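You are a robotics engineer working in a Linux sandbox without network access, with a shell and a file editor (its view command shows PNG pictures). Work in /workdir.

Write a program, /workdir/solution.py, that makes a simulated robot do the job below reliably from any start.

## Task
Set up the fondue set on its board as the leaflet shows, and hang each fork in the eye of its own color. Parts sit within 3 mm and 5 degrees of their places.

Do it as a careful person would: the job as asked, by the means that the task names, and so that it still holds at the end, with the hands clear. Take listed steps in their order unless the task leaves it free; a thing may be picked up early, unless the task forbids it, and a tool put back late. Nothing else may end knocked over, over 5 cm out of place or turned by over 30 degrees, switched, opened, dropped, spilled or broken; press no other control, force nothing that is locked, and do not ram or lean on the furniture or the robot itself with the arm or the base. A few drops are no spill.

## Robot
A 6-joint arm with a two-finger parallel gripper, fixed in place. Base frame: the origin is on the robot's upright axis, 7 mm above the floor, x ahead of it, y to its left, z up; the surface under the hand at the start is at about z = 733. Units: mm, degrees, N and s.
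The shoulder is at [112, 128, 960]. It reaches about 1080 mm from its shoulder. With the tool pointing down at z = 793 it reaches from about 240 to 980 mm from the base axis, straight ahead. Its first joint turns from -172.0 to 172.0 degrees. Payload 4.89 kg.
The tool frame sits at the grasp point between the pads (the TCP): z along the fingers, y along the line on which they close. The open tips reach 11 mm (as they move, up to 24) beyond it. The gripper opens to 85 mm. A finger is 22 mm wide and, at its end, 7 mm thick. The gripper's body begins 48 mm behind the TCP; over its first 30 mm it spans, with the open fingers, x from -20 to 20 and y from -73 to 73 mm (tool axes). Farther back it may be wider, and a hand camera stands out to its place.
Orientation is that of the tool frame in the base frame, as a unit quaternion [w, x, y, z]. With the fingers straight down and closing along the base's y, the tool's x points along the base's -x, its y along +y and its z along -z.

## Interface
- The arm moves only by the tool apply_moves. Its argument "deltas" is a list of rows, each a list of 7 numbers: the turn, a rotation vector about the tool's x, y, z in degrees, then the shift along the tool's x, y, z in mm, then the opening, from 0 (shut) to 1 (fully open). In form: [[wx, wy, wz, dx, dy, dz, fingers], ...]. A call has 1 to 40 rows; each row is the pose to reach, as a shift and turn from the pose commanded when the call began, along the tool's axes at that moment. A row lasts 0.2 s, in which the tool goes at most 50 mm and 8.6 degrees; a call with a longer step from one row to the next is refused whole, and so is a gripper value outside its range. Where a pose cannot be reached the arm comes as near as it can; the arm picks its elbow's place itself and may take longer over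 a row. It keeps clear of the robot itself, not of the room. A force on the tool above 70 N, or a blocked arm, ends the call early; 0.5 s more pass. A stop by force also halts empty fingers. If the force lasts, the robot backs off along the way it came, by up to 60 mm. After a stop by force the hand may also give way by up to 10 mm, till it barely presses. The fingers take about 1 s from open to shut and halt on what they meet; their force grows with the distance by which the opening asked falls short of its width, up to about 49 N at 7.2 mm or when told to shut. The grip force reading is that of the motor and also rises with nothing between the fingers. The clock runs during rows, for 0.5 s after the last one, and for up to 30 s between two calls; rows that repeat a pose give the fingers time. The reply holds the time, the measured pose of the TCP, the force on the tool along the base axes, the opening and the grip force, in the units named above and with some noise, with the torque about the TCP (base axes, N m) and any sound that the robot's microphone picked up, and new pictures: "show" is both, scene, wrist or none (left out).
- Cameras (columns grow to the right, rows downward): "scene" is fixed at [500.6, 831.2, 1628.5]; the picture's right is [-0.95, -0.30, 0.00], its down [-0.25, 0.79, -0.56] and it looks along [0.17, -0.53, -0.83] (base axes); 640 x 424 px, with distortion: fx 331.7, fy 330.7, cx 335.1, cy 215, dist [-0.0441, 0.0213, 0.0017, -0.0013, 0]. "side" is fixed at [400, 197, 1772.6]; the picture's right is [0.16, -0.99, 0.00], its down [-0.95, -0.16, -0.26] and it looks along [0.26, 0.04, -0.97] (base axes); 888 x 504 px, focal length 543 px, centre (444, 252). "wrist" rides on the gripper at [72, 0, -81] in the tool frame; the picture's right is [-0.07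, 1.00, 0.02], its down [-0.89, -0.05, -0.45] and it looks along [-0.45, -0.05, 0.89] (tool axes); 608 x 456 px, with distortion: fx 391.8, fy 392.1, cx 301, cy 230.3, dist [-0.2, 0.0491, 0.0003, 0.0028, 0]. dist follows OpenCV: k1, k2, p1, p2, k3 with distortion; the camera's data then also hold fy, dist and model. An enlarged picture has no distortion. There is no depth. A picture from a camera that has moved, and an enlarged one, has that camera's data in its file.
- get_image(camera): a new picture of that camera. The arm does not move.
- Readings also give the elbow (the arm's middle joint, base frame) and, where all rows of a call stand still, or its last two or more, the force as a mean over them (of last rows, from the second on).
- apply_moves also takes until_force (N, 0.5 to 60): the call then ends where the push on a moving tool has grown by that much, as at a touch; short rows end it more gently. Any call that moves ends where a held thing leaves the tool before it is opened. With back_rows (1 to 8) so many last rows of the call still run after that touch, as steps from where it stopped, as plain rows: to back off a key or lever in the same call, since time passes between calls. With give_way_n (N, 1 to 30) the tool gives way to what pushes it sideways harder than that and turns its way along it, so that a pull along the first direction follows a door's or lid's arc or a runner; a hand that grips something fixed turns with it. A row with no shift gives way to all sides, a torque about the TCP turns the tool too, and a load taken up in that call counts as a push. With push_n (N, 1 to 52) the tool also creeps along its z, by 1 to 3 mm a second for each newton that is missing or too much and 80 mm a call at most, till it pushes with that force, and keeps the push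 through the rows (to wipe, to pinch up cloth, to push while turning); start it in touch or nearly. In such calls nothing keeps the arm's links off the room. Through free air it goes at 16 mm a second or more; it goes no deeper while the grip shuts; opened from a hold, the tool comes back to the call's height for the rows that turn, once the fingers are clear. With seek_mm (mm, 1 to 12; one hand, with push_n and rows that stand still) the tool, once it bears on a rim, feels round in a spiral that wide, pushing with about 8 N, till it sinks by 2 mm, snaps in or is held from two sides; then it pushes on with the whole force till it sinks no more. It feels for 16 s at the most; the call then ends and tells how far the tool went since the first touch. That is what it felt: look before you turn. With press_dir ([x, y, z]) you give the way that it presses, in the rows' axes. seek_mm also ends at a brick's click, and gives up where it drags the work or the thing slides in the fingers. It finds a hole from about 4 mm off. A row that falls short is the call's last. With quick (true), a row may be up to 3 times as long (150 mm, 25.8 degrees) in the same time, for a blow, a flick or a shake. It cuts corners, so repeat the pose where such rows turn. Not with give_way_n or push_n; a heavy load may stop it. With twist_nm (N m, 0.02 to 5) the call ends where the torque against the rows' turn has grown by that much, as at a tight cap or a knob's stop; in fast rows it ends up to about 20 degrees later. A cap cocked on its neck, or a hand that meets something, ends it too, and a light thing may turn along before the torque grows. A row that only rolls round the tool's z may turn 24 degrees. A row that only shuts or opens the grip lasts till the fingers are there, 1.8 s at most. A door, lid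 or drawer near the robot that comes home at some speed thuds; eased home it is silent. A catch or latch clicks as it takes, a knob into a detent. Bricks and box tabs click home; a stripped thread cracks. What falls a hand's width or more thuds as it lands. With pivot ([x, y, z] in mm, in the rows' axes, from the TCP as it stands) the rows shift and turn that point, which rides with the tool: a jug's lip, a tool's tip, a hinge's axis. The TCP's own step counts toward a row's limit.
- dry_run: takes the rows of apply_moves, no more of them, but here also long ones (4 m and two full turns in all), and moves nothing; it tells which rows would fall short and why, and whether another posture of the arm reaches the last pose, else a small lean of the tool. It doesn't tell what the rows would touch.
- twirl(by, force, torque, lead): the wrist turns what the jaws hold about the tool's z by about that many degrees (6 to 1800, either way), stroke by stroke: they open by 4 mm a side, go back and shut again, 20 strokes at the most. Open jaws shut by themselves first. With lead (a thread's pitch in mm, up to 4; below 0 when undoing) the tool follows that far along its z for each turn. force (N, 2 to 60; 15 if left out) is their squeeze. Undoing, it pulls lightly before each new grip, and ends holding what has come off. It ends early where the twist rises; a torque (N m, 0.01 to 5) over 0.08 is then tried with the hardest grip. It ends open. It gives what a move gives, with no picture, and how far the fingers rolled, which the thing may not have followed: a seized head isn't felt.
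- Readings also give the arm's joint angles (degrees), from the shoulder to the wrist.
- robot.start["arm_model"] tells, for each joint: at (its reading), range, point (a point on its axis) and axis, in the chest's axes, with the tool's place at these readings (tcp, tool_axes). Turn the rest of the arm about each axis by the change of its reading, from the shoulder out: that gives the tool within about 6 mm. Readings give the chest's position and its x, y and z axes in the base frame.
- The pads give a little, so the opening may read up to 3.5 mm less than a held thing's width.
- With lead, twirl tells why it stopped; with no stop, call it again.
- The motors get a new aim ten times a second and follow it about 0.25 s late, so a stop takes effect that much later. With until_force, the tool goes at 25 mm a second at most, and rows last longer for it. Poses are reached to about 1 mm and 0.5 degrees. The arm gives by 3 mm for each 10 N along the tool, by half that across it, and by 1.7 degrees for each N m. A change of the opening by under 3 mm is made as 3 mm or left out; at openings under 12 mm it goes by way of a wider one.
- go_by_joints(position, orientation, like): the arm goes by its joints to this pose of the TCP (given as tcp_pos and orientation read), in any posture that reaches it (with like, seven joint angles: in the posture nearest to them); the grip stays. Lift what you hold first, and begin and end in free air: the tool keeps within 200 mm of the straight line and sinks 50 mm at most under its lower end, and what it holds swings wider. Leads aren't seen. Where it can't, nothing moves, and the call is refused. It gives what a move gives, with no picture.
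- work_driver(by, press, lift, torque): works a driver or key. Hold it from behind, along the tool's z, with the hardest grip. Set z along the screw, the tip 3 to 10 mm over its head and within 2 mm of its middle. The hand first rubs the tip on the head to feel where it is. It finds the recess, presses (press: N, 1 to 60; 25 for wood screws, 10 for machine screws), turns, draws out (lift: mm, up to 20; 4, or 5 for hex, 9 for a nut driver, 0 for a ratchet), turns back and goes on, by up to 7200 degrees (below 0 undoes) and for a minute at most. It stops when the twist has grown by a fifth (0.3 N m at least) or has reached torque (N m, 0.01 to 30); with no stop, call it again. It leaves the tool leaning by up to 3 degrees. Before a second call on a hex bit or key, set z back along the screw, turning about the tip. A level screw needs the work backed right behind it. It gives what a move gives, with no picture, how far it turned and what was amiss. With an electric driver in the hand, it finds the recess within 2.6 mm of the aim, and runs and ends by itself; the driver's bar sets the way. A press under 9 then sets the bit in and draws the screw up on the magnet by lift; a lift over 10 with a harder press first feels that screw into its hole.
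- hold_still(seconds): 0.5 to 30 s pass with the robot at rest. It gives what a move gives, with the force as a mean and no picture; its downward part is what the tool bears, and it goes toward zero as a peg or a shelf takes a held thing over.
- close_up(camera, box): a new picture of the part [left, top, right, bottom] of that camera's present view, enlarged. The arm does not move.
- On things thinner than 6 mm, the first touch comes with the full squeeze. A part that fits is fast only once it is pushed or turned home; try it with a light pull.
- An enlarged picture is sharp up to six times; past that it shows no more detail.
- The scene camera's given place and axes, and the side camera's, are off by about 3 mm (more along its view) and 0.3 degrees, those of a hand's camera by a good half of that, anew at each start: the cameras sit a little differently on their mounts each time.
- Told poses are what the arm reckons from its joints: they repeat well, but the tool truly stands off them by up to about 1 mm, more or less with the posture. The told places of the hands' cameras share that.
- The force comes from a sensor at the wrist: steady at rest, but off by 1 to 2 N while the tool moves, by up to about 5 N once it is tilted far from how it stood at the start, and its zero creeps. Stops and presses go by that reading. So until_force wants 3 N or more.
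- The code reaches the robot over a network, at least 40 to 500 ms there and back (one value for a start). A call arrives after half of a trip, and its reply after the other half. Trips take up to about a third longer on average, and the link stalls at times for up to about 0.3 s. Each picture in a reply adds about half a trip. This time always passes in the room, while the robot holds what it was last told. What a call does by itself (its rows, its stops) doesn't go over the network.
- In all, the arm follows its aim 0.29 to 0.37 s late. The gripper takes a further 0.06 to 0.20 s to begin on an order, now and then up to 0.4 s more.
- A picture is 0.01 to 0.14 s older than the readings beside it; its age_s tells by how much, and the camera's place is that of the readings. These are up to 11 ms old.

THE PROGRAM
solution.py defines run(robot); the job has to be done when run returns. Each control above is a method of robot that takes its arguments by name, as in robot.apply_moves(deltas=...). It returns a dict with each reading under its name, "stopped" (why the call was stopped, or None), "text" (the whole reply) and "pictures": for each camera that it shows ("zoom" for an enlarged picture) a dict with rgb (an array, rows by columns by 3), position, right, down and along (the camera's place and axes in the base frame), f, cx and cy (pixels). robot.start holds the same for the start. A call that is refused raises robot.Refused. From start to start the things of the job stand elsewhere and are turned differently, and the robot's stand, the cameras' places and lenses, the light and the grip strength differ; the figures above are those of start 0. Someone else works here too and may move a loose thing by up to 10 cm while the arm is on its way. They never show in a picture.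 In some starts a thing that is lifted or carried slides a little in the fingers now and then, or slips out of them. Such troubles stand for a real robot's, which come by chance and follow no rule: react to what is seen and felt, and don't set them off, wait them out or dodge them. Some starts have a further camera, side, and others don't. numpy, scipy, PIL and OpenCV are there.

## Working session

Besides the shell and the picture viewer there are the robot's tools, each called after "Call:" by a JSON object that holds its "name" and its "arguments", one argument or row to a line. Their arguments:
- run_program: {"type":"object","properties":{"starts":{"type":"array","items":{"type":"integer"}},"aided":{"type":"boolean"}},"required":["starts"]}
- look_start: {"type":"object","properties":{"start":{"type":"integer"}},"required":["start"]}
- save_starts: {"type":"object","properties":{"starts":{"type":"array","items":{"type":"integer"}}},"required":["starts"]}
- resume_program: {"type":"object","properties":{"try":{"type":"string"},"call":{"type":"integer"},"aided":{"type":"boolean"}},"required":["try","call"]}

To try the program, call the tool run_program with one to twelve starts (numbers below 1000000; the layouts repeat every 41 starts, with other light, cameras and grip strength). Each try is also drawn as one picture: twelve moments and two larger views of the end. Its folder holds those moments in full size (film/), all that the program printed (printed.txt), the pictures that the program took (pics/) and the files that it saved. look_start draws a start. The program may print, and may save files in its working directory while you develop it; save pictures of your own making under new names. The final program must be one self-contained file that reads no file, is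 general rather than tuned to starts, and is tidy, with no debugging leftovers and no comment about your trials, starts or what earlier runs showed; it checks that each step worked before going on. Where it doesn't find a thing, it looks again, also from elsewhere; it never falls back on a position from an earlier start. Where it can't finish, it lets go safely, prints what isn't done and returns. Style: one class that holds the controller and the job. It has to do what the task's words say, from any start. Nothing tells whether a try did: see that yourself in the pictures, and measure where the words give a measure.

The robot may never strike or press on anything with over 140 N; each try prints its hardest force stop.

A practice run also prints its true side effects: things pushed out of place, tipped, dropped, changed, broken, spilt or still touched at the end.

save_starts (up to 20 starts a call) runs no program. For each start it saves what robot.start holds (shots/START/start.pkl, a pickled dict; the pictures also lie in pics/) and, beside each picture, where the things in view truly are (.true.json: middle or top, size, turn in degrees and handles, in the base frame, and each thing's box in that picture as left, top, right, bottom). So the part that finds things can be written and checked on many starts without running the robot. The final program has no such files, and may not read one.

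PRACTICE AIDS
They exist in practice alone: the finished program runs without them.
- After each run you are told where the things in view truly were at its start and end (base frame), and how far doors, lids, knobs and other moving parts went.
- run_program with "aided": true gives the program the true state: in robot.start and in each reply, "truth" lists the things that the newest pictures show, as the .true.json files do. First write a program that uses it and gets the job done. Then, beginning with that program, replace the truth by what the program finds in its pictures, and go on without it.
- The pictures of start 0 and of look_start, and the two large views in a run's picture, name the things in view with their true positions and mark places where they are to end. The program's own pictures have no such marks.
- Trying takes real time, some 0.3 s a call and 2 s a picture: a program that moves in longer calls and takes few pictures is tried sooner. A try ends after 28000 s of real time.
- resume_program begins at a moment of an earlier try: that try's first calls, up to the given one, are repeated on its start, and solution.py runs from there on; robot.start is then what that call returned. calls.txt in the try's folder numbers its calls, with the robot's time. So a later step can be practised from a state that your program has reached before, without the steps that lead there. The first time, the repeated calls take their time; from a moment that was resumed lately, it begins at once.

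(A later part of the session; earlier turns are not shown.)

```bash
cd /workdir && cat src/8_job.py
```

```text
    # ------------------------------------------------------------------ handling a part

    def above(self, pose, height):
        """The pose, raised in such a way that each finger stays in its plane."""
        return self.shifted(pose, height * (Z - pose[2, 1] * pose[:3, 1]))

    def deepened(self, pose, gap, floor, most):
        """The pose, lowered by so much at the most, and with the finger tips above a floor."""
        return self.shifted(pose, -np.clip(self.tip_height(pose, gap) - floor, 0, most) * Z)

    def take(self, part, grip):
        """Grips a part, if it still lies where it was seen."""
        hover, points = self.above(grip.pick, self.HOVER), self.obstacles(without=part)
        roomy = self.open_above(self.shifted(hover, -22 * Z), self.FULL_GAP + 10, points)
        self.travel(hover, self.FULL_GAP if roomy else grip.gap)
        view = self.close_up(self.body(part.kind, part.pose)[1], 10)
        others = self.bodies(part) + self.holder(part.kind, part.pose)
        turn = 0 if part.kind in self.ROUND else 1
        fit = self.fit([view], part.kind, part.pose, (0.7, 0.7, 0, 0, 0, turn), (2, 1), others)
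        if fit.support < 0.3 and fit.seen[0] > 20:
            raise RuntimeError("it no longer lies where it was seen")
        hand = self.inverse(part.pose) @ grip.pick
        part.pose, grip.pick = fit.pose, fit.pose @ hand
        self.set_fingers(grip.gap)
        self.bad_picks.append(grip.pick)
        flat = part.fallen and part.kind.endswith(self.SLIM)
        low = self.deepened(grip.pick, grip.width, self.cloud(part)[:, 2].min() + 0.4, 2 * flat)
        if not self.line(self.above(grip.pick, 32), pace=5, until_force=6):
            self.settle(self.above(grip.pick, 32))
            self.line(low, pace=2 if part.fallen else 4, until_force=6)
        if self.tool[2, 3] > grip.pick[2, 3] + 2.5:
            raise RuntimeError("the fingers met something on their way down")
        self.set_fingers(0)
        if not 0.6 * grip.width - 1.2 < self.gap < grip.width + 3:
            self.set_fingers(grip.gap)
            raise RuntimeError("the fingers did not close on it")
        self.bad_picks.pop()
        offset = (self.inverse(self.tool) @ grip.pick)[:3, 3] * (1, 0, 1)
        self.held, self.hold, self.grip = part, grip, self.pose(offset) @ self.inverse(hand)
        self.emptied += self.bedding(part)
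        part.placed = False
        for seat in self.seats:
            seat.done = seat.done and seat.part is not part

    def carry(self, pose):
        """Takes the held part to a pose."""
        goal = pose @ self.inverse(self.grip)
        if self.joints(goal, bend=5) is None:
            raise RuntimeError("it can't be brought there as it lies in the fingers")
        self.travel(goal)

    def measure_grip(self):
        """Sees how the part lies in the fingers; returns by how far it has slid (mm)."""
        part, before = self.held, self.tool @ self.grip
        corners, others = self.body(part.kind, before)[1], self.bodies(part)
        views = [self.close_up(corners, 12),
                 *(self.close_up(np.r_[corners, others[0][1]], 5, camera) for camera in self.fixed)]
        board = self.fit(views, "board", self.board, (0.5, 0.5, 0, 0, 0, 0.3), (2, 1),
                         [*others[1:], self.body(part.kind, before)])
        if board.support < 0.3 and sum(board.seen) > 100:
            raise RuntimeError("the board is no longer where it was")
        pads = self.tool @ self.pose((self.tip_reach(self.gap) - 8) * Z)
        best = self.fit(views, part.kind, before, (0.5, 0.4, 0.6, 0.5, 0.5, 0.7), (2, 1, 0.7),
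                        others, pads)
        for swing, drop in itertools.product((0, -5, 5, -10, 10, -16, 16), (0, 4, 8, 13)):
            if best.support < (0.85 if swing == 0 else 0.65):
                start = self.shifted(pads @ self.turn(swing * Y) @ self.inverse(pads) @ before,
                                     -drop * Z)
                fit = self.fit(views, part.kind, start, (3, 0.4, 4, 1, 3, 1), (6, 4, 2, 1, 0.7),
                               others, pads)
                fit.support -= 0.12 + 0.003 * abs(swing)
                best = max(best, fit, key=lambda fit: fit.support)
        if best.support < 0.3:
            raise RuntimeError("it does not lie in the fingers as it should")
        self.grip = self.inverse(self.tool) @ best.pose
        return np.linalg.norm(self.body(part.kind, best.pose)[1] - corners, axis=1).max()

    def lower(self, pose, force):
        """Lowers the held part till it bears; returns how far above the pose it then is."""
        goal = pose @ self.inverse(self.grip)
        self.line(self.shifted(goal, -5 * Z), pace=2.5, until_force=force)
        return self.tool[2, 3] - goal[2, 3]

    def press(self, poses, **options):
        """Leads the tool through the poses while it presses down lightly."""
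        self.follow(poses, push_n=6, press_dir=(-self.aim[2, :3]).tolist(), **options)
        self.aim = self.tool.copy()

    def insert(self, goal, depth):
        """Brings the held part over its goal, lines it up and lowers it till it is seated."""
        taken = self.grip
        for attempt in range(3):
            for _ in range(3):
                self.carry(self.shifted(goal, (depth + self.POISE) * Z))
                if self.measure_grip() < 2:
                    break
            doubt = max((self.tool @ (self.grip - taken))[2, 3], 0)     # nothing slides upward
            slack = min(2.5 + doubt + attempt, 5.5)
            self.settle(self.shifted(goal, (depth + 9) * Z) @ self.inverse(self.grip))
            short = self.lower(goal, 6)
            if short > slack and attempt == 1:
                self.press([self.aim] * 3, seek_mm=5)
                drift = (self.tool @ self.grip - goal)[:3, 3] * (1, 1, 0)
                short = self.lower(self.shifted(goal, drift), 6)
            if short < -4:
                raise RuntimeError("nothing bears it where it should sit")
            if short < slack:
                return
        raise RuntimeError("it did not go into its place")

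    def twist(self, goal):
        """Turns the held fork in its eye."""
        start, end = self.shifted(self.held.pose, 2 * Z), self.shifted(goal, 2 * Z)
        self.follow([self.between(start, end, share) @ self.inverse(self.grip)
                     for share in np.linspace(0, 1, 28)])
        self.lower(goal, 4)

    def release(self):
        self.held.pose, self.held = self.tool @ self.grip, None
        self.set_fingers(self.hold.gap)
        self.rise(self.HOVER)

    def rise(self, height):
        goal = self.drawn_in(self.shifted(self.aim, height * Z))
        stopped = goal is not None and self.line(goal, pace=12)
        if stopped and self.held:
            raise RuntimeError(stopped)

    def let_down(self, pose, most):
        """Lowers the tool to a pose, or so far beyond at the most, and lets go of the part."""
        self.line(self.deepened(pose, self.gap, self.table + 1, most), pace=2.5, until_force=5)
        self.held.fallen = True
        self.release()

    def put_down(self, pose):
        """Sets the held part down on the table, with the tool at or just above a pose."""
        kind = self.held.kind
        try:
            self.rise(40)
            self.travel(self.shifted(pose, 35 * Z))
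        except RuntimeError as setback:
            print(f"{kind}: {setback}")
            pose = self.shifted(self.aim, (pose[2, 3] + 10 - self.aim[2, 3]) * Z)
        if self.held:
            self.let_down(pose, 3)

    def lose_part(self):
        """Notes that the held part has fallen, and about where."""
        part, self.held = self.held, None
        part.pose, part.fallen = self.tool @ self.grip, True
        part.pose[2, 3] -= self.body(part.kind, part.pose)[1][:, 2].min() - self.table
        self.opening = self.hold.gap
        raise RuntimeError("it has slipped out of the fingers")

    # ------------------------------------------------------------------ the job

    def all_seats(self):
        """The parts' places on the board in the leaflet's order, with how deep each goes in."""
        def seat(kind, pose, depth):
            return Record(kind=kind, pose=pose, depth=depth, part=None, done=False, tries=0)

        def central(kind, height, depth, turn=0):
            return seat(kind, self.pose(self.SEAT + height * Z, turn * Z), depth)

        return [central("cup", 16, 7), central("cover", 37, 7),
                *(seat("leg", self.socket(angle, 16), 20) for angle in self.SOCKETS),
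                central("ring", 87.6, 8), central("pot", 96.3, 8, 200), central("lid", 151.3, 7),
                *(seat(f"{colour} fork", self.pose(eye), 93)
                  for colour, eye in zip(self.colours, self.EYES))]

    def home(self, seat):
        return self.board @ self.sized(seat.pose)

    def fork_order(self, seats):
        """The eyes in the order in which the hand, leaning along their bar, meets no hung fork."""
        points = self.obstacles()

        def effort(order):
            spots = [self.apply(self.board, (seat.pose[:3, 3] + 32 * Z) * self.scale)
                     for seat in order]
            heading = self.heading(spots[0] - spots[-1])
            return sum(min(self.effort(self.hand_pose(spot, heading, 55), 20, points, 125), 70)
                       for spot in spots)

        return min(seats, seats[::-1], key=effort)

    def goals(self, seat):
        """The poses, with their costs, in which a part may be set down on its seat."""
        home = self.home(seat)
        if seat.kind in self.ROUND:
            return [(0, self.pose(home[:3, 3], a * Z)) for a in range(0, 360, 15)]
        if seat.kind == "leg":
            return [(0, home), (0, home @ self.turn(180 * Z))]
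        period = 360 if seat.kind == "pot" else 180
        turns = sorted((abs(self.wrapped(a, period)), a) for a in range(0, 360, 15))
        return [(50 * (left > 0) + left / 6, home @ self.turn(a * Z)) for left, a in turns]

    def free_places(self, part, stance):
        """Poses, with their costs, in which a part can rest so on a free spot of the table."""
        shadow = self.thinned(self.cloud(part, stance), 12)
        steps, headings = np.arange(-450, 450, 20), np.arange(0, 360, 20)[:, None] * Z
        spots = self.board[:3, 3] + self.box_corners(steps, steps, (0,))
        spots = spots[self.on_table(spots) > 50]
        shadows = spots[:, None, None] + shadow @ self.matrices(-headings)
        tree = cKDTree(self.obstacles(without=part)[:, :2])
        room = np.minimum(tree.query(shadows[..., :2], distance_upper_bound=50)[0].min(2), 50)
        detour = sum(np.linalg.norm(spots - end[:3, 3], axis=1) for end in (part.pose, self.board))
        stretch = np.abs(np.hypot(*(spots - self.arm.base)[:, :2].T) - 620)
        brink = np.maximum(110 - self.on_table(spots), 0)
        costs = (50 - room) / 2 + (detour / 60 + stretch / 20 + brink / 5)[:, None]
        places = {}
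        for i, j in sorted(np.argwhere(room > 16).tolist(), key=lambda pair: costs[tuple(pair)]):
            cell = (j, *spots[i, :2] // 100)
            if cell not in places and len(places) < 150:
                places[cell] = costs[i, j], self.pose(spots[i], headings[j]) @ stance
        return places.values()

    def handy_places(self, part, stance, goals, rise):
        """Free places, with costs that tell how well a part gets from there to its goals."""
        lift = -self.middle(part, stance) * (1, 1, 0) - self.body(part.kind, stance)[1].min(0) * Z
        stance = self.shifted(stance, lift)
        points, hands = self.obstacles(self.middle(part, goals[0][1]), part), []
        grips = (grip for grip in self.grips(Record(kind=part.kind, pose=stance), goals[0][1])
                 if grip.gap > grip.width + 10 and self.tip_height(grip.pick, grip.gap) > 0.9)
        for grip in itertools.islice(grips, 30):
            hand, gaps = self.inverse(stance) @ grip.pick, (grip.width, grip.gap)
            efforts = [cost + self.effort(goal @ hand, gaps, points, rise)
                       for cost, goal in goals[:10]]
            hands.append((grip.cost + min(150, *efforts), hand, grip.gap))
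        hands = sorted(hands, key=lambda item: item[0])[:3]
        places = [(cost + min(later + self.effort(pose @ hand, gap, points, self.HOVER)
                              for later, hand, gap in hands), pose)
                  for cost, pose in self.free_places(part, stance)]
        return sorted((place for place in places if place[0] < np.inf), key=lambda place: place[0])

    def lay_aside(self, part, goals, rise):
        """Puts a part where it can be gripped for its goals; returns whether there was a way."""
        stances = [] if part.kind.endswith("fork") else [np.eye(4)]
        if part.kind.endswith(self.SLIM):
            stances.append(max((self.turn(90 * X, a * Z) for a in range(0, 360, 90)),
                               key=lambda face: face[2, :3] @ part.pose[2, :3]))
        best = None
        for stance in stances:
            places = self.handy_places(part, stance, goals, rise)[:25]
            if places:
                best = self.plan(part, places, self.HOVER, best.total if best else np.inf) or best
        if best:
            self.take(part, best)
            self.put_down(best.goal @ self.inverse(self.grip))
        return best is not None

    def pull(self, part, grip, shift):
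        """Slides a part between the fingers."""
        self.take(part, grip)
        self.line(self.shifted(self.aim, shift + Z), pace=4, until_force=8)
        self.let_down(self.aim, 20)

    def wipe(self, part, way):
        """Slides a part under the finger tips, which may have to come to it along that way."""
        points = self.obstacles(self.middle(part), part)
        entry = next(i for i, pose in enumerate(way) if self.open_above(pose, 0, points))
        descent = [self.shifted(way[entry], height * Z) for height in range(20, 0, -2)]
        self.travel(self.climb(way[entry], way[entry][2, 3] + 170)[-1], 0)
        self.set_fingers(0)
        self.travel(descent[0])
        if self.follow(descent + way[entry::-1], until_force=5):
            self.line(descent[0], pace=4)
        else:
            self.press(way[:1] * 5 + way)
            part.pose, part.fallen = self.shifted(part.pose, (way[-1] - way[0])[:3, 3]), True
        self.rise(self.HOVER)
        self.survey(self.overview(), part)

    def drag(self, part):
        """Slides a part into the open; returns whether there was a way."""
        grip, way = self.plan_drag(part)
        if grip and grip.width:
            self.pull(part, grip, (way[-1] - way[0])[:3, 3])
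        elif grip:
            self.wipe(part, way)
        return grip is not None

    def lid_on_top(self):
        return any(part.kind == "lid" and part.pose[2, 3] > self.table + 110
                   for part in self.known())

    def measure_seated(self, seat, turn, swings, slant):
        """Measures the part that was set on a seat, with about that turn against the board."""
        part, home, others = seat.part, self.home(seat), self.bodies(seat.part)
        kind = "handle" if part.kind == "pot" and self.lid_on_top() else part.kind
        start = self.pose(home[:3, 3], (self.heading(self.board[:, 0]) + turn) * Z)
        lean, spin = 2.5 if kind.endswith(self.SLIM) else 0.5, 0 if kind in self.ROUND else 6
        views = self.look(self.body(kind, start)[1], 15, swings, 290, slant)
        seated = self.fit(views, kind, start, (0.5, 0.5, 0.3, lean, lean, spin),
                          (5, 3, 1.5, 0.7) if spin else (2, 1, 0.7), others)
        free = self.fit(views, kind, start, (5, 5, 5, 5, 5, spin), (8, 5, 3, 1.5, 0.7), others)
        fit = free if 0.75 * free.support > seated.support else seated
        part.pose, error = fit.pose, self.inverse(home) @ fit.pose
        part.placed = (fit.support > 0.4 and np.linalg.norm(error[:3, 3]) < 2.7
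                       and self.angle(error[:3, 2], Z) < 4.5)
        part.fallen = not part.placed
        twist = self.wrapped(self.heading(error[:, 0]), 360 if part.kind == "pot" else 180)
        seat.done = part.placed and (part.kind in (*self.ROUND, "leg") or abs(twist) < 3.5)

    def examine(self, seat):
        """Checks that a seat's part is in place and turned right, and looks twice if it isn't."""
        turn = self.heading(seat.part.pose[:, 0]) - self.heading(self.board[:, 0])
        self.measure_seated(seat, turn, (-55, 55), 28)
        if not seat.part.placed:
            self.track_board()
        if not seat.done:
            self.measure_seated(seat, turn, (30, -30), 14)

    def free_up(self, part, goals, rise):
        """Does the next best thing for a part on which the hand finds no grip for its goals."""
        tried, part.laid = part.laid, True
        if self.lay_aside(part, goals, rise) or not tried:
            return
        if self.leeway < 10 or not self.drag(part):
            if self.leeway >= 20:
                raise LookupError(f"there is no way to grip the {part.kind}")
            self.leeway += 10

    def install(self, seat):
        """One try at bringing a part onto its seat, or at turning it right there."""
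        if seat.kind == "pot" and self.lid_on_top():
            lid = next(other for other in self.seats if other.kind == "lid")
            part = lid.part if lid.part.placed else self.find("lid")
            self.free_up(part, self.goals(lid), self.HOVER)
            return
        part = seat.part if seat.part and seat.part.placed else self.find(seat.kind)
        goals, depth = self.goals(seat), seat.depth * self.scale
        hanging = part.placed and part.kind.endswith("fork")
        rise = 0 if hanging else depth + self.POISE
        grip = self.plan(part, goals, rise, np.inf if part.placed or part.laid else 120)
        if grip is None:
            self.free_up(part, goals, rise)
            return
        self.take(part, grip)
        seat.part, part.laid = part, False
        if hanging:
            self.twist(grip.goal)
        else:
            self.rise(40)
            self.insert(grip.goal, depth)
        self.release()
        part.pose, self.leeway = grip.goal, 0
        self.examine(seat)

    def take_stock(self):
        """After a setback: frees the hand, and checks the board and what may be upset on it."""
        if self.held:
            self.bad_picks.append(self.hold.pick)
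            self.put_down(self.hold.pick)
        self.rise(self.HOVER)
        self.track_board()
        for kind in {part.kind for part in self.known() if part.fallen}:
            self.find(kind)
        done = [seat for seat in self.seats if seat.done]
        stack = [seat for seat in done if not seat.kind.endswith("fork")]
        for seat in stack[-1:]:
            self.examine(seat)

    def assemble(self):
        """Works through the seats in their order, going back to any whose part has been upset."""
        upset = False
        while not all(seat.done for seat in self.seats):
            seat = next(seat for seat in self.seats if not seat.done)
            seat.tries += 1
            if seat.tries > 20:
                raise LookupError(f"no way was found to put the {seat.kind} in its place")
            try:
                if upset:
                    self.take_stock()
                    upset = False
                    continue
                self.install(seat)
                if all(seat.done for seat in self.seats):
                    for uncovered in self.seats[:5:-1]:
                        self.examine(uncovered)
            except self.setbacks as setback:
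                print(f"{seat.kind}: {setback}")
                upset = True

    def prepare(self):
        """Gets to know the scene, and settles the order of the forks."""
        for _ in range(3):
            try:
                self.explore()
                self.seats[-4:] = self.fork_order(self.seats[-4:])
                return
            except self.setbacks as setback:
                print(f"Looking around: {setback}")
        raise LookupError("the board could not be found and measured")

    def draw_back(self):
        """Sets down what the hand may still hold, and takes the arm clear of the work."""
        if self.held:
            self.put_down(self.hold.pick)
        bearing = self.bearing(self.aim[:3, 3])
        spot = self.arm.base + 330 * self.direction(bearing)
        self.travel(self.hand_pose((*spot[:2], self.table + 330), bearing))

    def run(self):
        """Does the job, and whatever comes of it, draws back and tells what is not done."""
        try:
            self.prepare()
            self.assemble()
        except Exception as trouble:
            print(f"Giving up: {trouble}")
        try:
            self.draw_back()
        except self.setbacks as trouble:
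            print(f"Drawing back: {trouble}")
        undone = [seat.kind for seat in self.seats if not seat.done]
        print(f"Not done: {', '.join(undone)}" if undone else "The fondue set is set up.")
```

```bash
cd /workdir && cat src/0_head.py src/1_arm.py src/3_shapes.py
```

```text
"""Sets up the fondue set on its board and hangs each fork in the eye of its colour.

Poses are 4 x 4 matrices in the base frame (mm). The shapes of the parts are given at their
nominal size; the size of the set at hand is measured on the board.
"""
import itertools
from types import SimpleNamespace as Record

import cv2
import numpy as np
from scipy import ndimage
from scipy.spatial import cKDTree
from scipy.spatial.transform import Rotation

X, Y, Z = np.eye(3)


class FondueJob:
    """The arm's controller, the search for the parts in pictures, and the job itself."""

    FULL_GAP = 85.0
    HOVER = 55.0                            # height from which the hand comes down on a part
    POISE = 35.0                            # height over its seat at which a held part is looked at
    ROUND = ("cup", "cover", "ring", "lid")
    SLIM = ("leg", "fork")
    SEARCH_ORDER = ("lid", "pot", "ring", "blue fork", "green fork", "yellow fork", "red fork",
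                    "cover", "leg", "cup")

    def __init__(self, robot):
        self.robot = robot
        self.setbacks = (RuntimeError, ValueError, robot.Refused)   # worth another try
        self.arm = self.read_arm(robot.start)
        self.note(robot.start)
        self.aim, self.opening = self.tool.copy(), self.FULL_GAP
        pictures = robot.start["pictures"]
        self.mount = self.inverse(self.tool) @ self.camera_pose(pictures["wrist"])
        self.trim = {camera: np.eye(4) for camera in pictures}
        self.fixed = [camera for camera in pictures if camera != "wrist"]
        self.shapes = self.all_shapes()
        self.surfaces = self.all_surfaces()
        self.scale, self.table = 0.96, 738.0        # rough until the board is measured
        self.board = self.leaflet = self.held = self.hold = self.grip = None
        self.colours, self.scenery = self.COLOURS, np.zeros((0, 3))
        self.overviews = []                         # the latest views of the whole work area
        self.decoys = []                            # poses at which a part was sought in vain
        self.bad_picks = []                         # poses of the hand at which a grip failed
        self.emptied = []                           # pieces of rack and rest whose parts are gone
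        self.borders, self.fences = [], []          # planes round the table, and before walls
        self.leeway = 0                             # taken off the margins of rack, rest and walls
        self.random = np.random.default_rng(0)
        self.seats = self.all_seats()
        self.parts = [Record(kind=seat.kind, pose=None, missed=None, placed=False, fallen=False,
                             laid=False) for seat in self.seats]

    # ------------------------------------------------------------------ poses

    @staticmethod
    def pose(position=(0, 0, 0), *turns):
        """The pose at a position, turned by rotation vectors (degrees) about its own axes."""
        result = np.eye(4)
        result[:3, 3] = position
        for turn in turns:
            result[:3, :3] = result[:3, :3] @ cv2.Rodrigues(np.radians(turn, dtype=float))[0]
        return result

    @classmethod
    def turn(cls, *turns):
        return cls.pose((0, 0, 0), *turns)

    @staticmethod
    def shifted(pose, shift):
        result = pose.copy()
        result[:3, 3] += shift
        return result

    @staticmethod
    def inverse(pose):
        return np.linalg.inv(pose)

    @staticmethod
    def apply(pose, points):
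        return np.asarray(points, float) @ pose[:3, :3].T + pose[:3, 3]

    @classmethod
    def step(cls, start, end):
        """The turn (degrees) and the shift from one pose to another, in the first one's axes."""
        change = cls.inverse(start) @ end
        return Rotation.from_matrix(change[:3, :3]).as_rotvec(degrees=True), change[:3, 3]

    @classmethod
    def between(cls, start, end, share):
        turn, shift = cls.step(start, end)
        return start @ cls.pose(shift * share, turn * share)

    @staticmethod
    def heading(vector):
        return np.degrees(np.arctan2(vector[1], vector[0]))

    @staticmethod
    def direction(degrees):
        angle = np.radians(degrees)
        return np.stack([np.cos(angle), np.sin(angle), np.zeros_like(angle)], -1)

    @staticmethod
    def wrapped(angle, period=360):
        return (angle + period / 2) % period - period / 2

    @staticmethod
    def angle(a, b):
        return np.degrees(np.arccos(np.clip(np.dot(a, b), -1, 1)))

    # ------------------------------------------------------------------ arm

    @staticmethod
    def read_arm(start):
        """Takes the lengths of the links and the joints' ranges from the arm's model."""
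        model = start["arm_model"]
        point, across = np.array(model["point"]), np.array(model["axis"][1])
        tcp, along = np.array(model["tcp"]), np.array(model["axis"][6])
        hand = (tcp - point[5]) @ along
        wrist = tcp - hand * along
        links = [point[3] - point[1], point[4] - point[3], wrist - point[4]]
        upper, fore, offset = (np.linalg.norm(np.cross(link, across)) for link in links)
        return Record(base=point[0] + start["chest position"], upper=upper, fore=fore,
                      offset=offset, hand=hand, aside=(wrist - point[0]) @ across,
                      limits=np.delete(np.array(model["range"]), 2, 0))

    def joints(self, pose, bend=12):
        """The joint angles for a pose of the tool, elbow up, or None if it is out of reach."""
        arm, along = self.arm, pose[:3, 2]
        wrist = pose[:3, 3] - arm.hand * along - arm.base
        radius = np.hypot(*wrist[:2])
        if radius < 2 * arm.aside:
            return None
        swing = self.heading(wrist) - np.degrees(np.arcsin(arm.aside / radius))
        ahead, across = self.direction(swing), self.direction(swing + 90)
        pitch = np.arctan2(along @ ahead, -along[2])
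        axis = -np.cos(pitch) * ahead - np.sin(pitch) * Z
        out, up = wrist @ ahead - arm.offset * np.cos(pitch), wrist[2] + arm.offset * axis[2]
        cosine = (out ** 2 + up ** 2 - arm.upper ** 2 - arm.fore ** 2) / (2 * arm.upper * arm.fore)
        if not -0.9 < cosine < np.cos(np.radians(bend)):
            return None
        elbow = np.arccos(cosine)
        lean = np.arctan2(out, up) - np.arctan2(arm.fore * np.sin(elbow),
                                                arm.upper + arm.fore * cosine)
        roll = np.arctan2(-axis @ pose[:3, 1], axis @ pose[:3, 0])
        angles = np.array([swing, *np.degrees([lean, elbow, lean + elbow + pitch]),
                           self.angle(across, along), np.degrees(roll)])
        inside = np.all(angles > arm.limits[:, 0] + 1) and np.all(angles < arm.limits[:, 1] - 1)
        return angles if inside and 18 < angles[4] < 162 else None

    def skeleton(self, angles):
        """The tool's pose at these joint angles, and the arm's corners from shoulder to wrist."""
        arm = self.arm
        swing, lean, elbow, pitch, yaw, roll = angles
        frame = self.pose(arm.base, swing * Z, lean * Y)
        corners = list(self.apply(frame, [arm.aside * Y, arm.aside * Y + arm.upper * Z]))
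        for link in (self.pose(arm.upper * Z, elbow * Y), self.pose(arm.fore * Z, -pitch * Y),
                     self.pose(arm.aside * Y), self.pose(arm.offset * X, (90 - yaw) * X)):
            frame = frame @ link
            corners.append(frame[:3, 3])
        return frame @ self.pose(-arm.hand * Z, 180 * Y, roll * Z), np.array(corners)

    def bearing(self, point):
        """The direction in which a point lies from the arm's upright axis."""
        return self.heading(point - self.arm.base)

    def hand_pose(self, position, heading, tilt=0):
        """Fingers down and swung by tilt towards the heading, with the camera trailing."""
        return self.pose(position, heading * Z, (180 - tilt) * Y)

    def drawn_in(self, pose):
        """The pose, moved towards the arm's middle range as far as it takes to reach it."""
        outward = self.direction(self.bearing(pose[:3, 3] - self.arm.hand * pose[:3, 2]))
        far = np.hypot(*(pose[:3, 3] - self.arm.base)[:2]) > 600
        for distance in range(0, 200, 5):
            nearer = self.shifted(pose, outward * (-distance if far else distance))
            if self.joints(nearer, bend=8) is not None:
                return nearer
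        return None

    def note(self, reply):
        """Keeps the readings of a reply."""
        w, x, y, z = reply["orientation"]
        self.tool = self.pose(reply["tcp_pos"])
        self.tool[:3, :3] = Rotation.from_quat([x, y, z, w]).as_matrix()
        self.angles = np.delete(np.array(reply["joint angles"], float), 2)
        self.force = np.array(reply.get("mean force", reply["contact_force"]), float)
        self.gap = reply["finger_gap"]

    def follow(self, poses, first_gaps=(), **options):
        """Leads the tool through the poses; returns why it was stopped, or None."""
        gaps = itertools.chain(first_gaps, itertools.repeat(self.opening))
        for first in range(0, len(poses), 40):
            batch = poses[first:first + 40]
            rows = [np.r_[(*self.step(self.aim, pose), gap / self.FULL_GAP)].tolist()
                    for pose, gap in zip(batch, gaps)]
            reply = self.robot.apply_moves(deltas=rows, **options)
            self.note(reply)
            turn, shift = self.step(batch[-1], self.tool)
            astray = np.linalg.norm(shift) > 8 or np.linalg.norm(turn) > 3
            lost = self.held and (self.gap < 0.6 * self.hold.width - 1.5
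                                  or "left the tool" in (reply["stopped"] or ""))
            if reply["stopped"] or astray or lost:
                self.aim = self.tool.copy()
                if lost:
                    self.lose_part()
                return reply["stopped"] or "the arm fell short"
            free = np.linalg.norm(self.force) < 6
            self.aim = self.between(batch[-1], self.tool, 0.3 if free else 0)
        return None

    def line(self, goal, pace=30.0, **options):
        """Moves straight to a pose, by at most pace mm a row."""
        turn, shift = self.step(self.aim, goal)
        count = int(max(np.linalg.norm(shift) / pace, np.linalg.norm(turn) / 7)) + 1
        return self.follow([self.between(self.aim, goal, (i + 1) / count) for i in range(count)],
                           **options)

    def settle(self, goal, within=0.35):
        """Moves to a pose close by and corrects what the arm's friction leaves over."""
        for _ in range(4):
            self.line(goal, pace=8)
            if np.linalg.norm((self.tool - goal)[:2, 3]) < within:
                break

    def set_fingers(self, gap):
        rows = 3 + int(abs(self.gap - gap) / 17)
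        self.opening = float(np.clip(gap, 0, self.FULL_GAP))
        self.follow([self.aim] * rows)

    @staticmethod
    def tip_reach(gap):
        """How far the finger tips stand out beyond the TCP at an opening."""
        return np.sqrt(57.2 ** 2 - (gap / 2 - 5) ** 2) - 32.5

    # ------------------------------------------------------------------ shapes

    HUES = {"red": (358, 24, 0.22), "yellow": (46, 17, 0.42), "green": (125, 55, 0.27),
            "blue": (222, 40, 0.2), "wood": (24, 22, 0.3)}  # hue, its spread, least saturation
    SHADES = {"black": (0.55, 0.38), "dark": (0.75, 0.5),
              "light": (0.55, 0.8)}                         # brightness of no and of full match
    TONES = (None, "dark", "steel", "vivid", *HUES)

    @classmethod
    def loft(cls, rings, tone, creases=()):
        """A surface of quads through rings of corners; creases are rings that show as lines."""
        count, around = np.shape(rings)[:2]
        index = np.arange(count * around).reshape(count, around)
        onward = np.roll(index, -1, 1)
        faces = np.stack([index[:-1], onward[:-1], onward[1:], index[1:]], -1).reshape(-1, 4)
        level = np.stack([index[1:-1], onward[1:-1], index[1:-1], index[:-2]], -1).reshape(-1, 4)
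        upright = np.stack([onward[:-1], onward[1:], index[:-1], onward[:-1]], -1).reshape(-1, 4)
        return Record(corners=np.reshape(rings, (-1, 3)), faces=faces, edges=np.r_[level, upright],
                      tones=np.full(len(faces), cls.TONES.index(tone)),
                      creases=np.r_[np.isin(level[:, 0] // around, creases),
                                    np.zeros(len(upright), bool)])

    @classmethod
    def lathe(cls, profile, tone, at=np.eye(4), sides=48, creases=()):
        """A round body from its (radius, height) profile."""
        circle = cls.direction(np.arange(sides) * 360 / sides)
        return cls.loft([cls.apply(at, r * circle + z * Z) for r, z in profile], tone, creases)

    @classmethod
    def block(cls, profile, tone, at=np.eye(4)):
        """A square body from its (half length, half width, height) profile."""
        square = np.array([(1, 1, 1), (-1, 1, 1), (-1, -1, 1), (1, -1, 1)])
        profile = [(0, 0, profile[0][2]), *profile, (0, 0, profile[-1][2])]
        return cls.loft([cls.apply(at, square * ring) for ring in profile], tone)

    @staticmethod
    def joined(*pieces):
        corners = np.cumsum([0] + [len(piece.corners) for piece in pieces])
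        faces = np.cumsum([0] + [len(piece.faces) for piece in pieces])
        return Record(
            corners=np.concatenate([piece.corners for piece in pieces]),
            faces=np.concatenate([piece.faces + c for piece, c in zip(pieces, corners)]),
            edges=np.concatenate([piece.edges + (c, c, f, f)
                                  for piece, c, f in zip(pieces, corners, faces)]),
            tones=np.concatenate([piece.tones for piece in pieces]),
            creases=np.concatenate([piece.creases for piece in pieces]))

    COLOURS = ("blue", "green", "yellow", "red")
    SEAT = np.array([-40.0, 0, 0])          # the burner's axis, on the board
    SOCKETS = (90, 210, 330)                # directions of the legs' sockets from that axis
    EYES = [np.array([98.0, y, 116]) for y in (54, 18, -18, -54)]

    @classmethod
    def socket(cls, angle, height):
        return cls.pose(cls.SEAT + 52 * cls.direction(angle) + height * Z, angle * Z)

    @classmethod
    def board_shape(cls, eye_colours):
        seat = [(29, 16), (32, 16), (32, 22.3), (28.8, 22.3), (27.75, 20.8), (27.75, 16), (29, 16)]
        eye = [(8, -10), (13, -10), (13, 0), (6.5, 0), (5.2, -1.3), (5.2, -10), (8, -10)]
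        return cls.joined(
            cls.lathe(seat, "dark", cls.pose(cls.SEAT)),
            *(cls.block([(15.35, 6.38, z) for z in (16, 26, 36)], "dark", cls.socket(angle, 0))
              for angle in cls.SOCKETS),
            *(cls.lathe(eye, colour, cls.pose(place), 24)
              for colour, place in zip(eye_colours, cls.EYES)),
            *(cls.block([(7.8, 3.8, z) for z in range(16, 117, 20)], "dark", cls.pose((98, y, 0)))
              for y in (-73, 73)))

    @classmethod
    def fork_shape(cls, colour):
        """A fork with its handle up; the origin is at the handle's shoulder."""
        shaft = [(0, -71), (1.45, -71), (1.45, -15), (4, -7), (4, 0), (0, 0)]
        tine = [(0, -93), (0.5, -93), (0.8, -76), (0, -76)]
        return cls.joined(
            cls.block([(6.5, 6.5, 0), (6.5, 6.5, 27), (6.5, 6.5, 54), (4.5, 4.5, 57)], colour),
            cls.lathe(shaft, "steel", sides=12),
            *(cls.lathe(tine, "steel", cls.pose(x * X), 6) for x in (-2.6, 2.6)))

    @classmethod
    def leg_shape(cls):
        horn = [[(12, 2.9, z), (x, 2.9, z), (x, -2.9, z), (12, -2.9, z)]
                for x, z in ((2.8, 71.5), (2.8, 75), (6.2, 80))] + [[(9, 0, 80)] * 4]
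        plate = [(11, 2, 0)] + [(12, 2.9, z) for z in np.linspace(1.5, 71.5, 8)]
        return cls.joined(cls.block(plate, "dark"), cls.loft(horn, "dark"),
                          cls.loft(np.multiply(horn, (-1, -1, 1)), "dark"))

    @classmethod
    def pads_shape(cls):
        """The rubber faces of the open fingers, in the tool's frame."""
        profile = [(half, 0.65, z) for half, z in ((11.2, -26.4), (11.2, -9), (11.2, 8.5),
                                                   (10.3, 10.6), (8.2, 11.45))]
        return cls.joined(*(cls.block(profile, "dark", cls.pose(y * Y)) for y in (43.65, -43.65)))

    @classmethod
    def all_shapes(cls):
        cup = [(0, 0), (25, 0), (27, 2), (27, 28), (25.2, 28), (24, 26.8), (24, 3), (0, 3)]
        cover = [(0, 0), (21.8, 0), (23.3, 3), (23.3, 7), (27, 7), (27, 15.5), (25.5, 17),
                 (7.5, 17)]
        spot = [(0, 17), (7.5, 17), (7.5, 17.1), (0, 17.1)]
        ring = [(52, 0), (53, 0), (54, 1.5), (54, 16), (51.2, 16), (50, 14.5), (50, 1.5), (51, 0),
                (52, 0)]
        bowl = [(0, 0), (47, 0), (49.3, 5), (55, 5), (60, 14), (60.5, 60.5), (59.6, 62),
                (57.7, 62), (56.5, 60), (56, 12), (0, 10)]
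        handle = cls.lathe([(0, 0), (7.8, 0), (10.5, 61.3), (7, 65), (0, 65)], "red",
                           cls.pose((60, 0, 44), 82 * Y), 16)
        lid = [(0, 0), (54, 0), (56.3, 7), (62, 7), (62, 9.5), (30, 15.5), (0, 17)]
        knob = [(0, 17), (7, 17), (7, 22.5), (12.9, 26.5), (12.9, 36.5), (10, 39), (0, 39)]
        sheet = cls.turn(60 * X)
        return {
            "board": cls.board_shape(["vivid"] * 4),
            "leaflet": cls.joined(
                cls.block([(46, 33, 0), (46, 33, 0.1)], "dark", sheet @ cls.pose((103, 48, 0))),
                cls.lathe([(0, 0), (18, 0), (18, 0.1), (0, 0.1)], "red",
                          sheet @ cls.pose((-106, 72, 0)), 16)),
            "cup": cls.lathe(cup, "steel", creases=(3, 5)),
            "cover": cls.joined(cls.lathe(cover, "dark"), cls.lathe(spot, "steel", sides=24)),
            "ring": cls.lathe(ring, "dark"),
            "pot": cls.joined(cls.lathe(bowl, "red", creases=(5,)), handle),
            "handle": handle,
            "lid": cls.joined(cls.lathe(lid, "red"), cls.lathe(knob, "dark", sides=24)),
            "leg": cls.leg_shape(),
            "pads": cls.pads_shape(),
            "slot": cls.joined(*(cls.block([(18, 5, 0), (18, 5, 17)], "wood", cls.pose(y * Y))
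                                 for y in (-8.5, 8.5))),
            **{f"{colour} fork": cls.fork_shape(colour) for colour in cls.COLOURS}}
```

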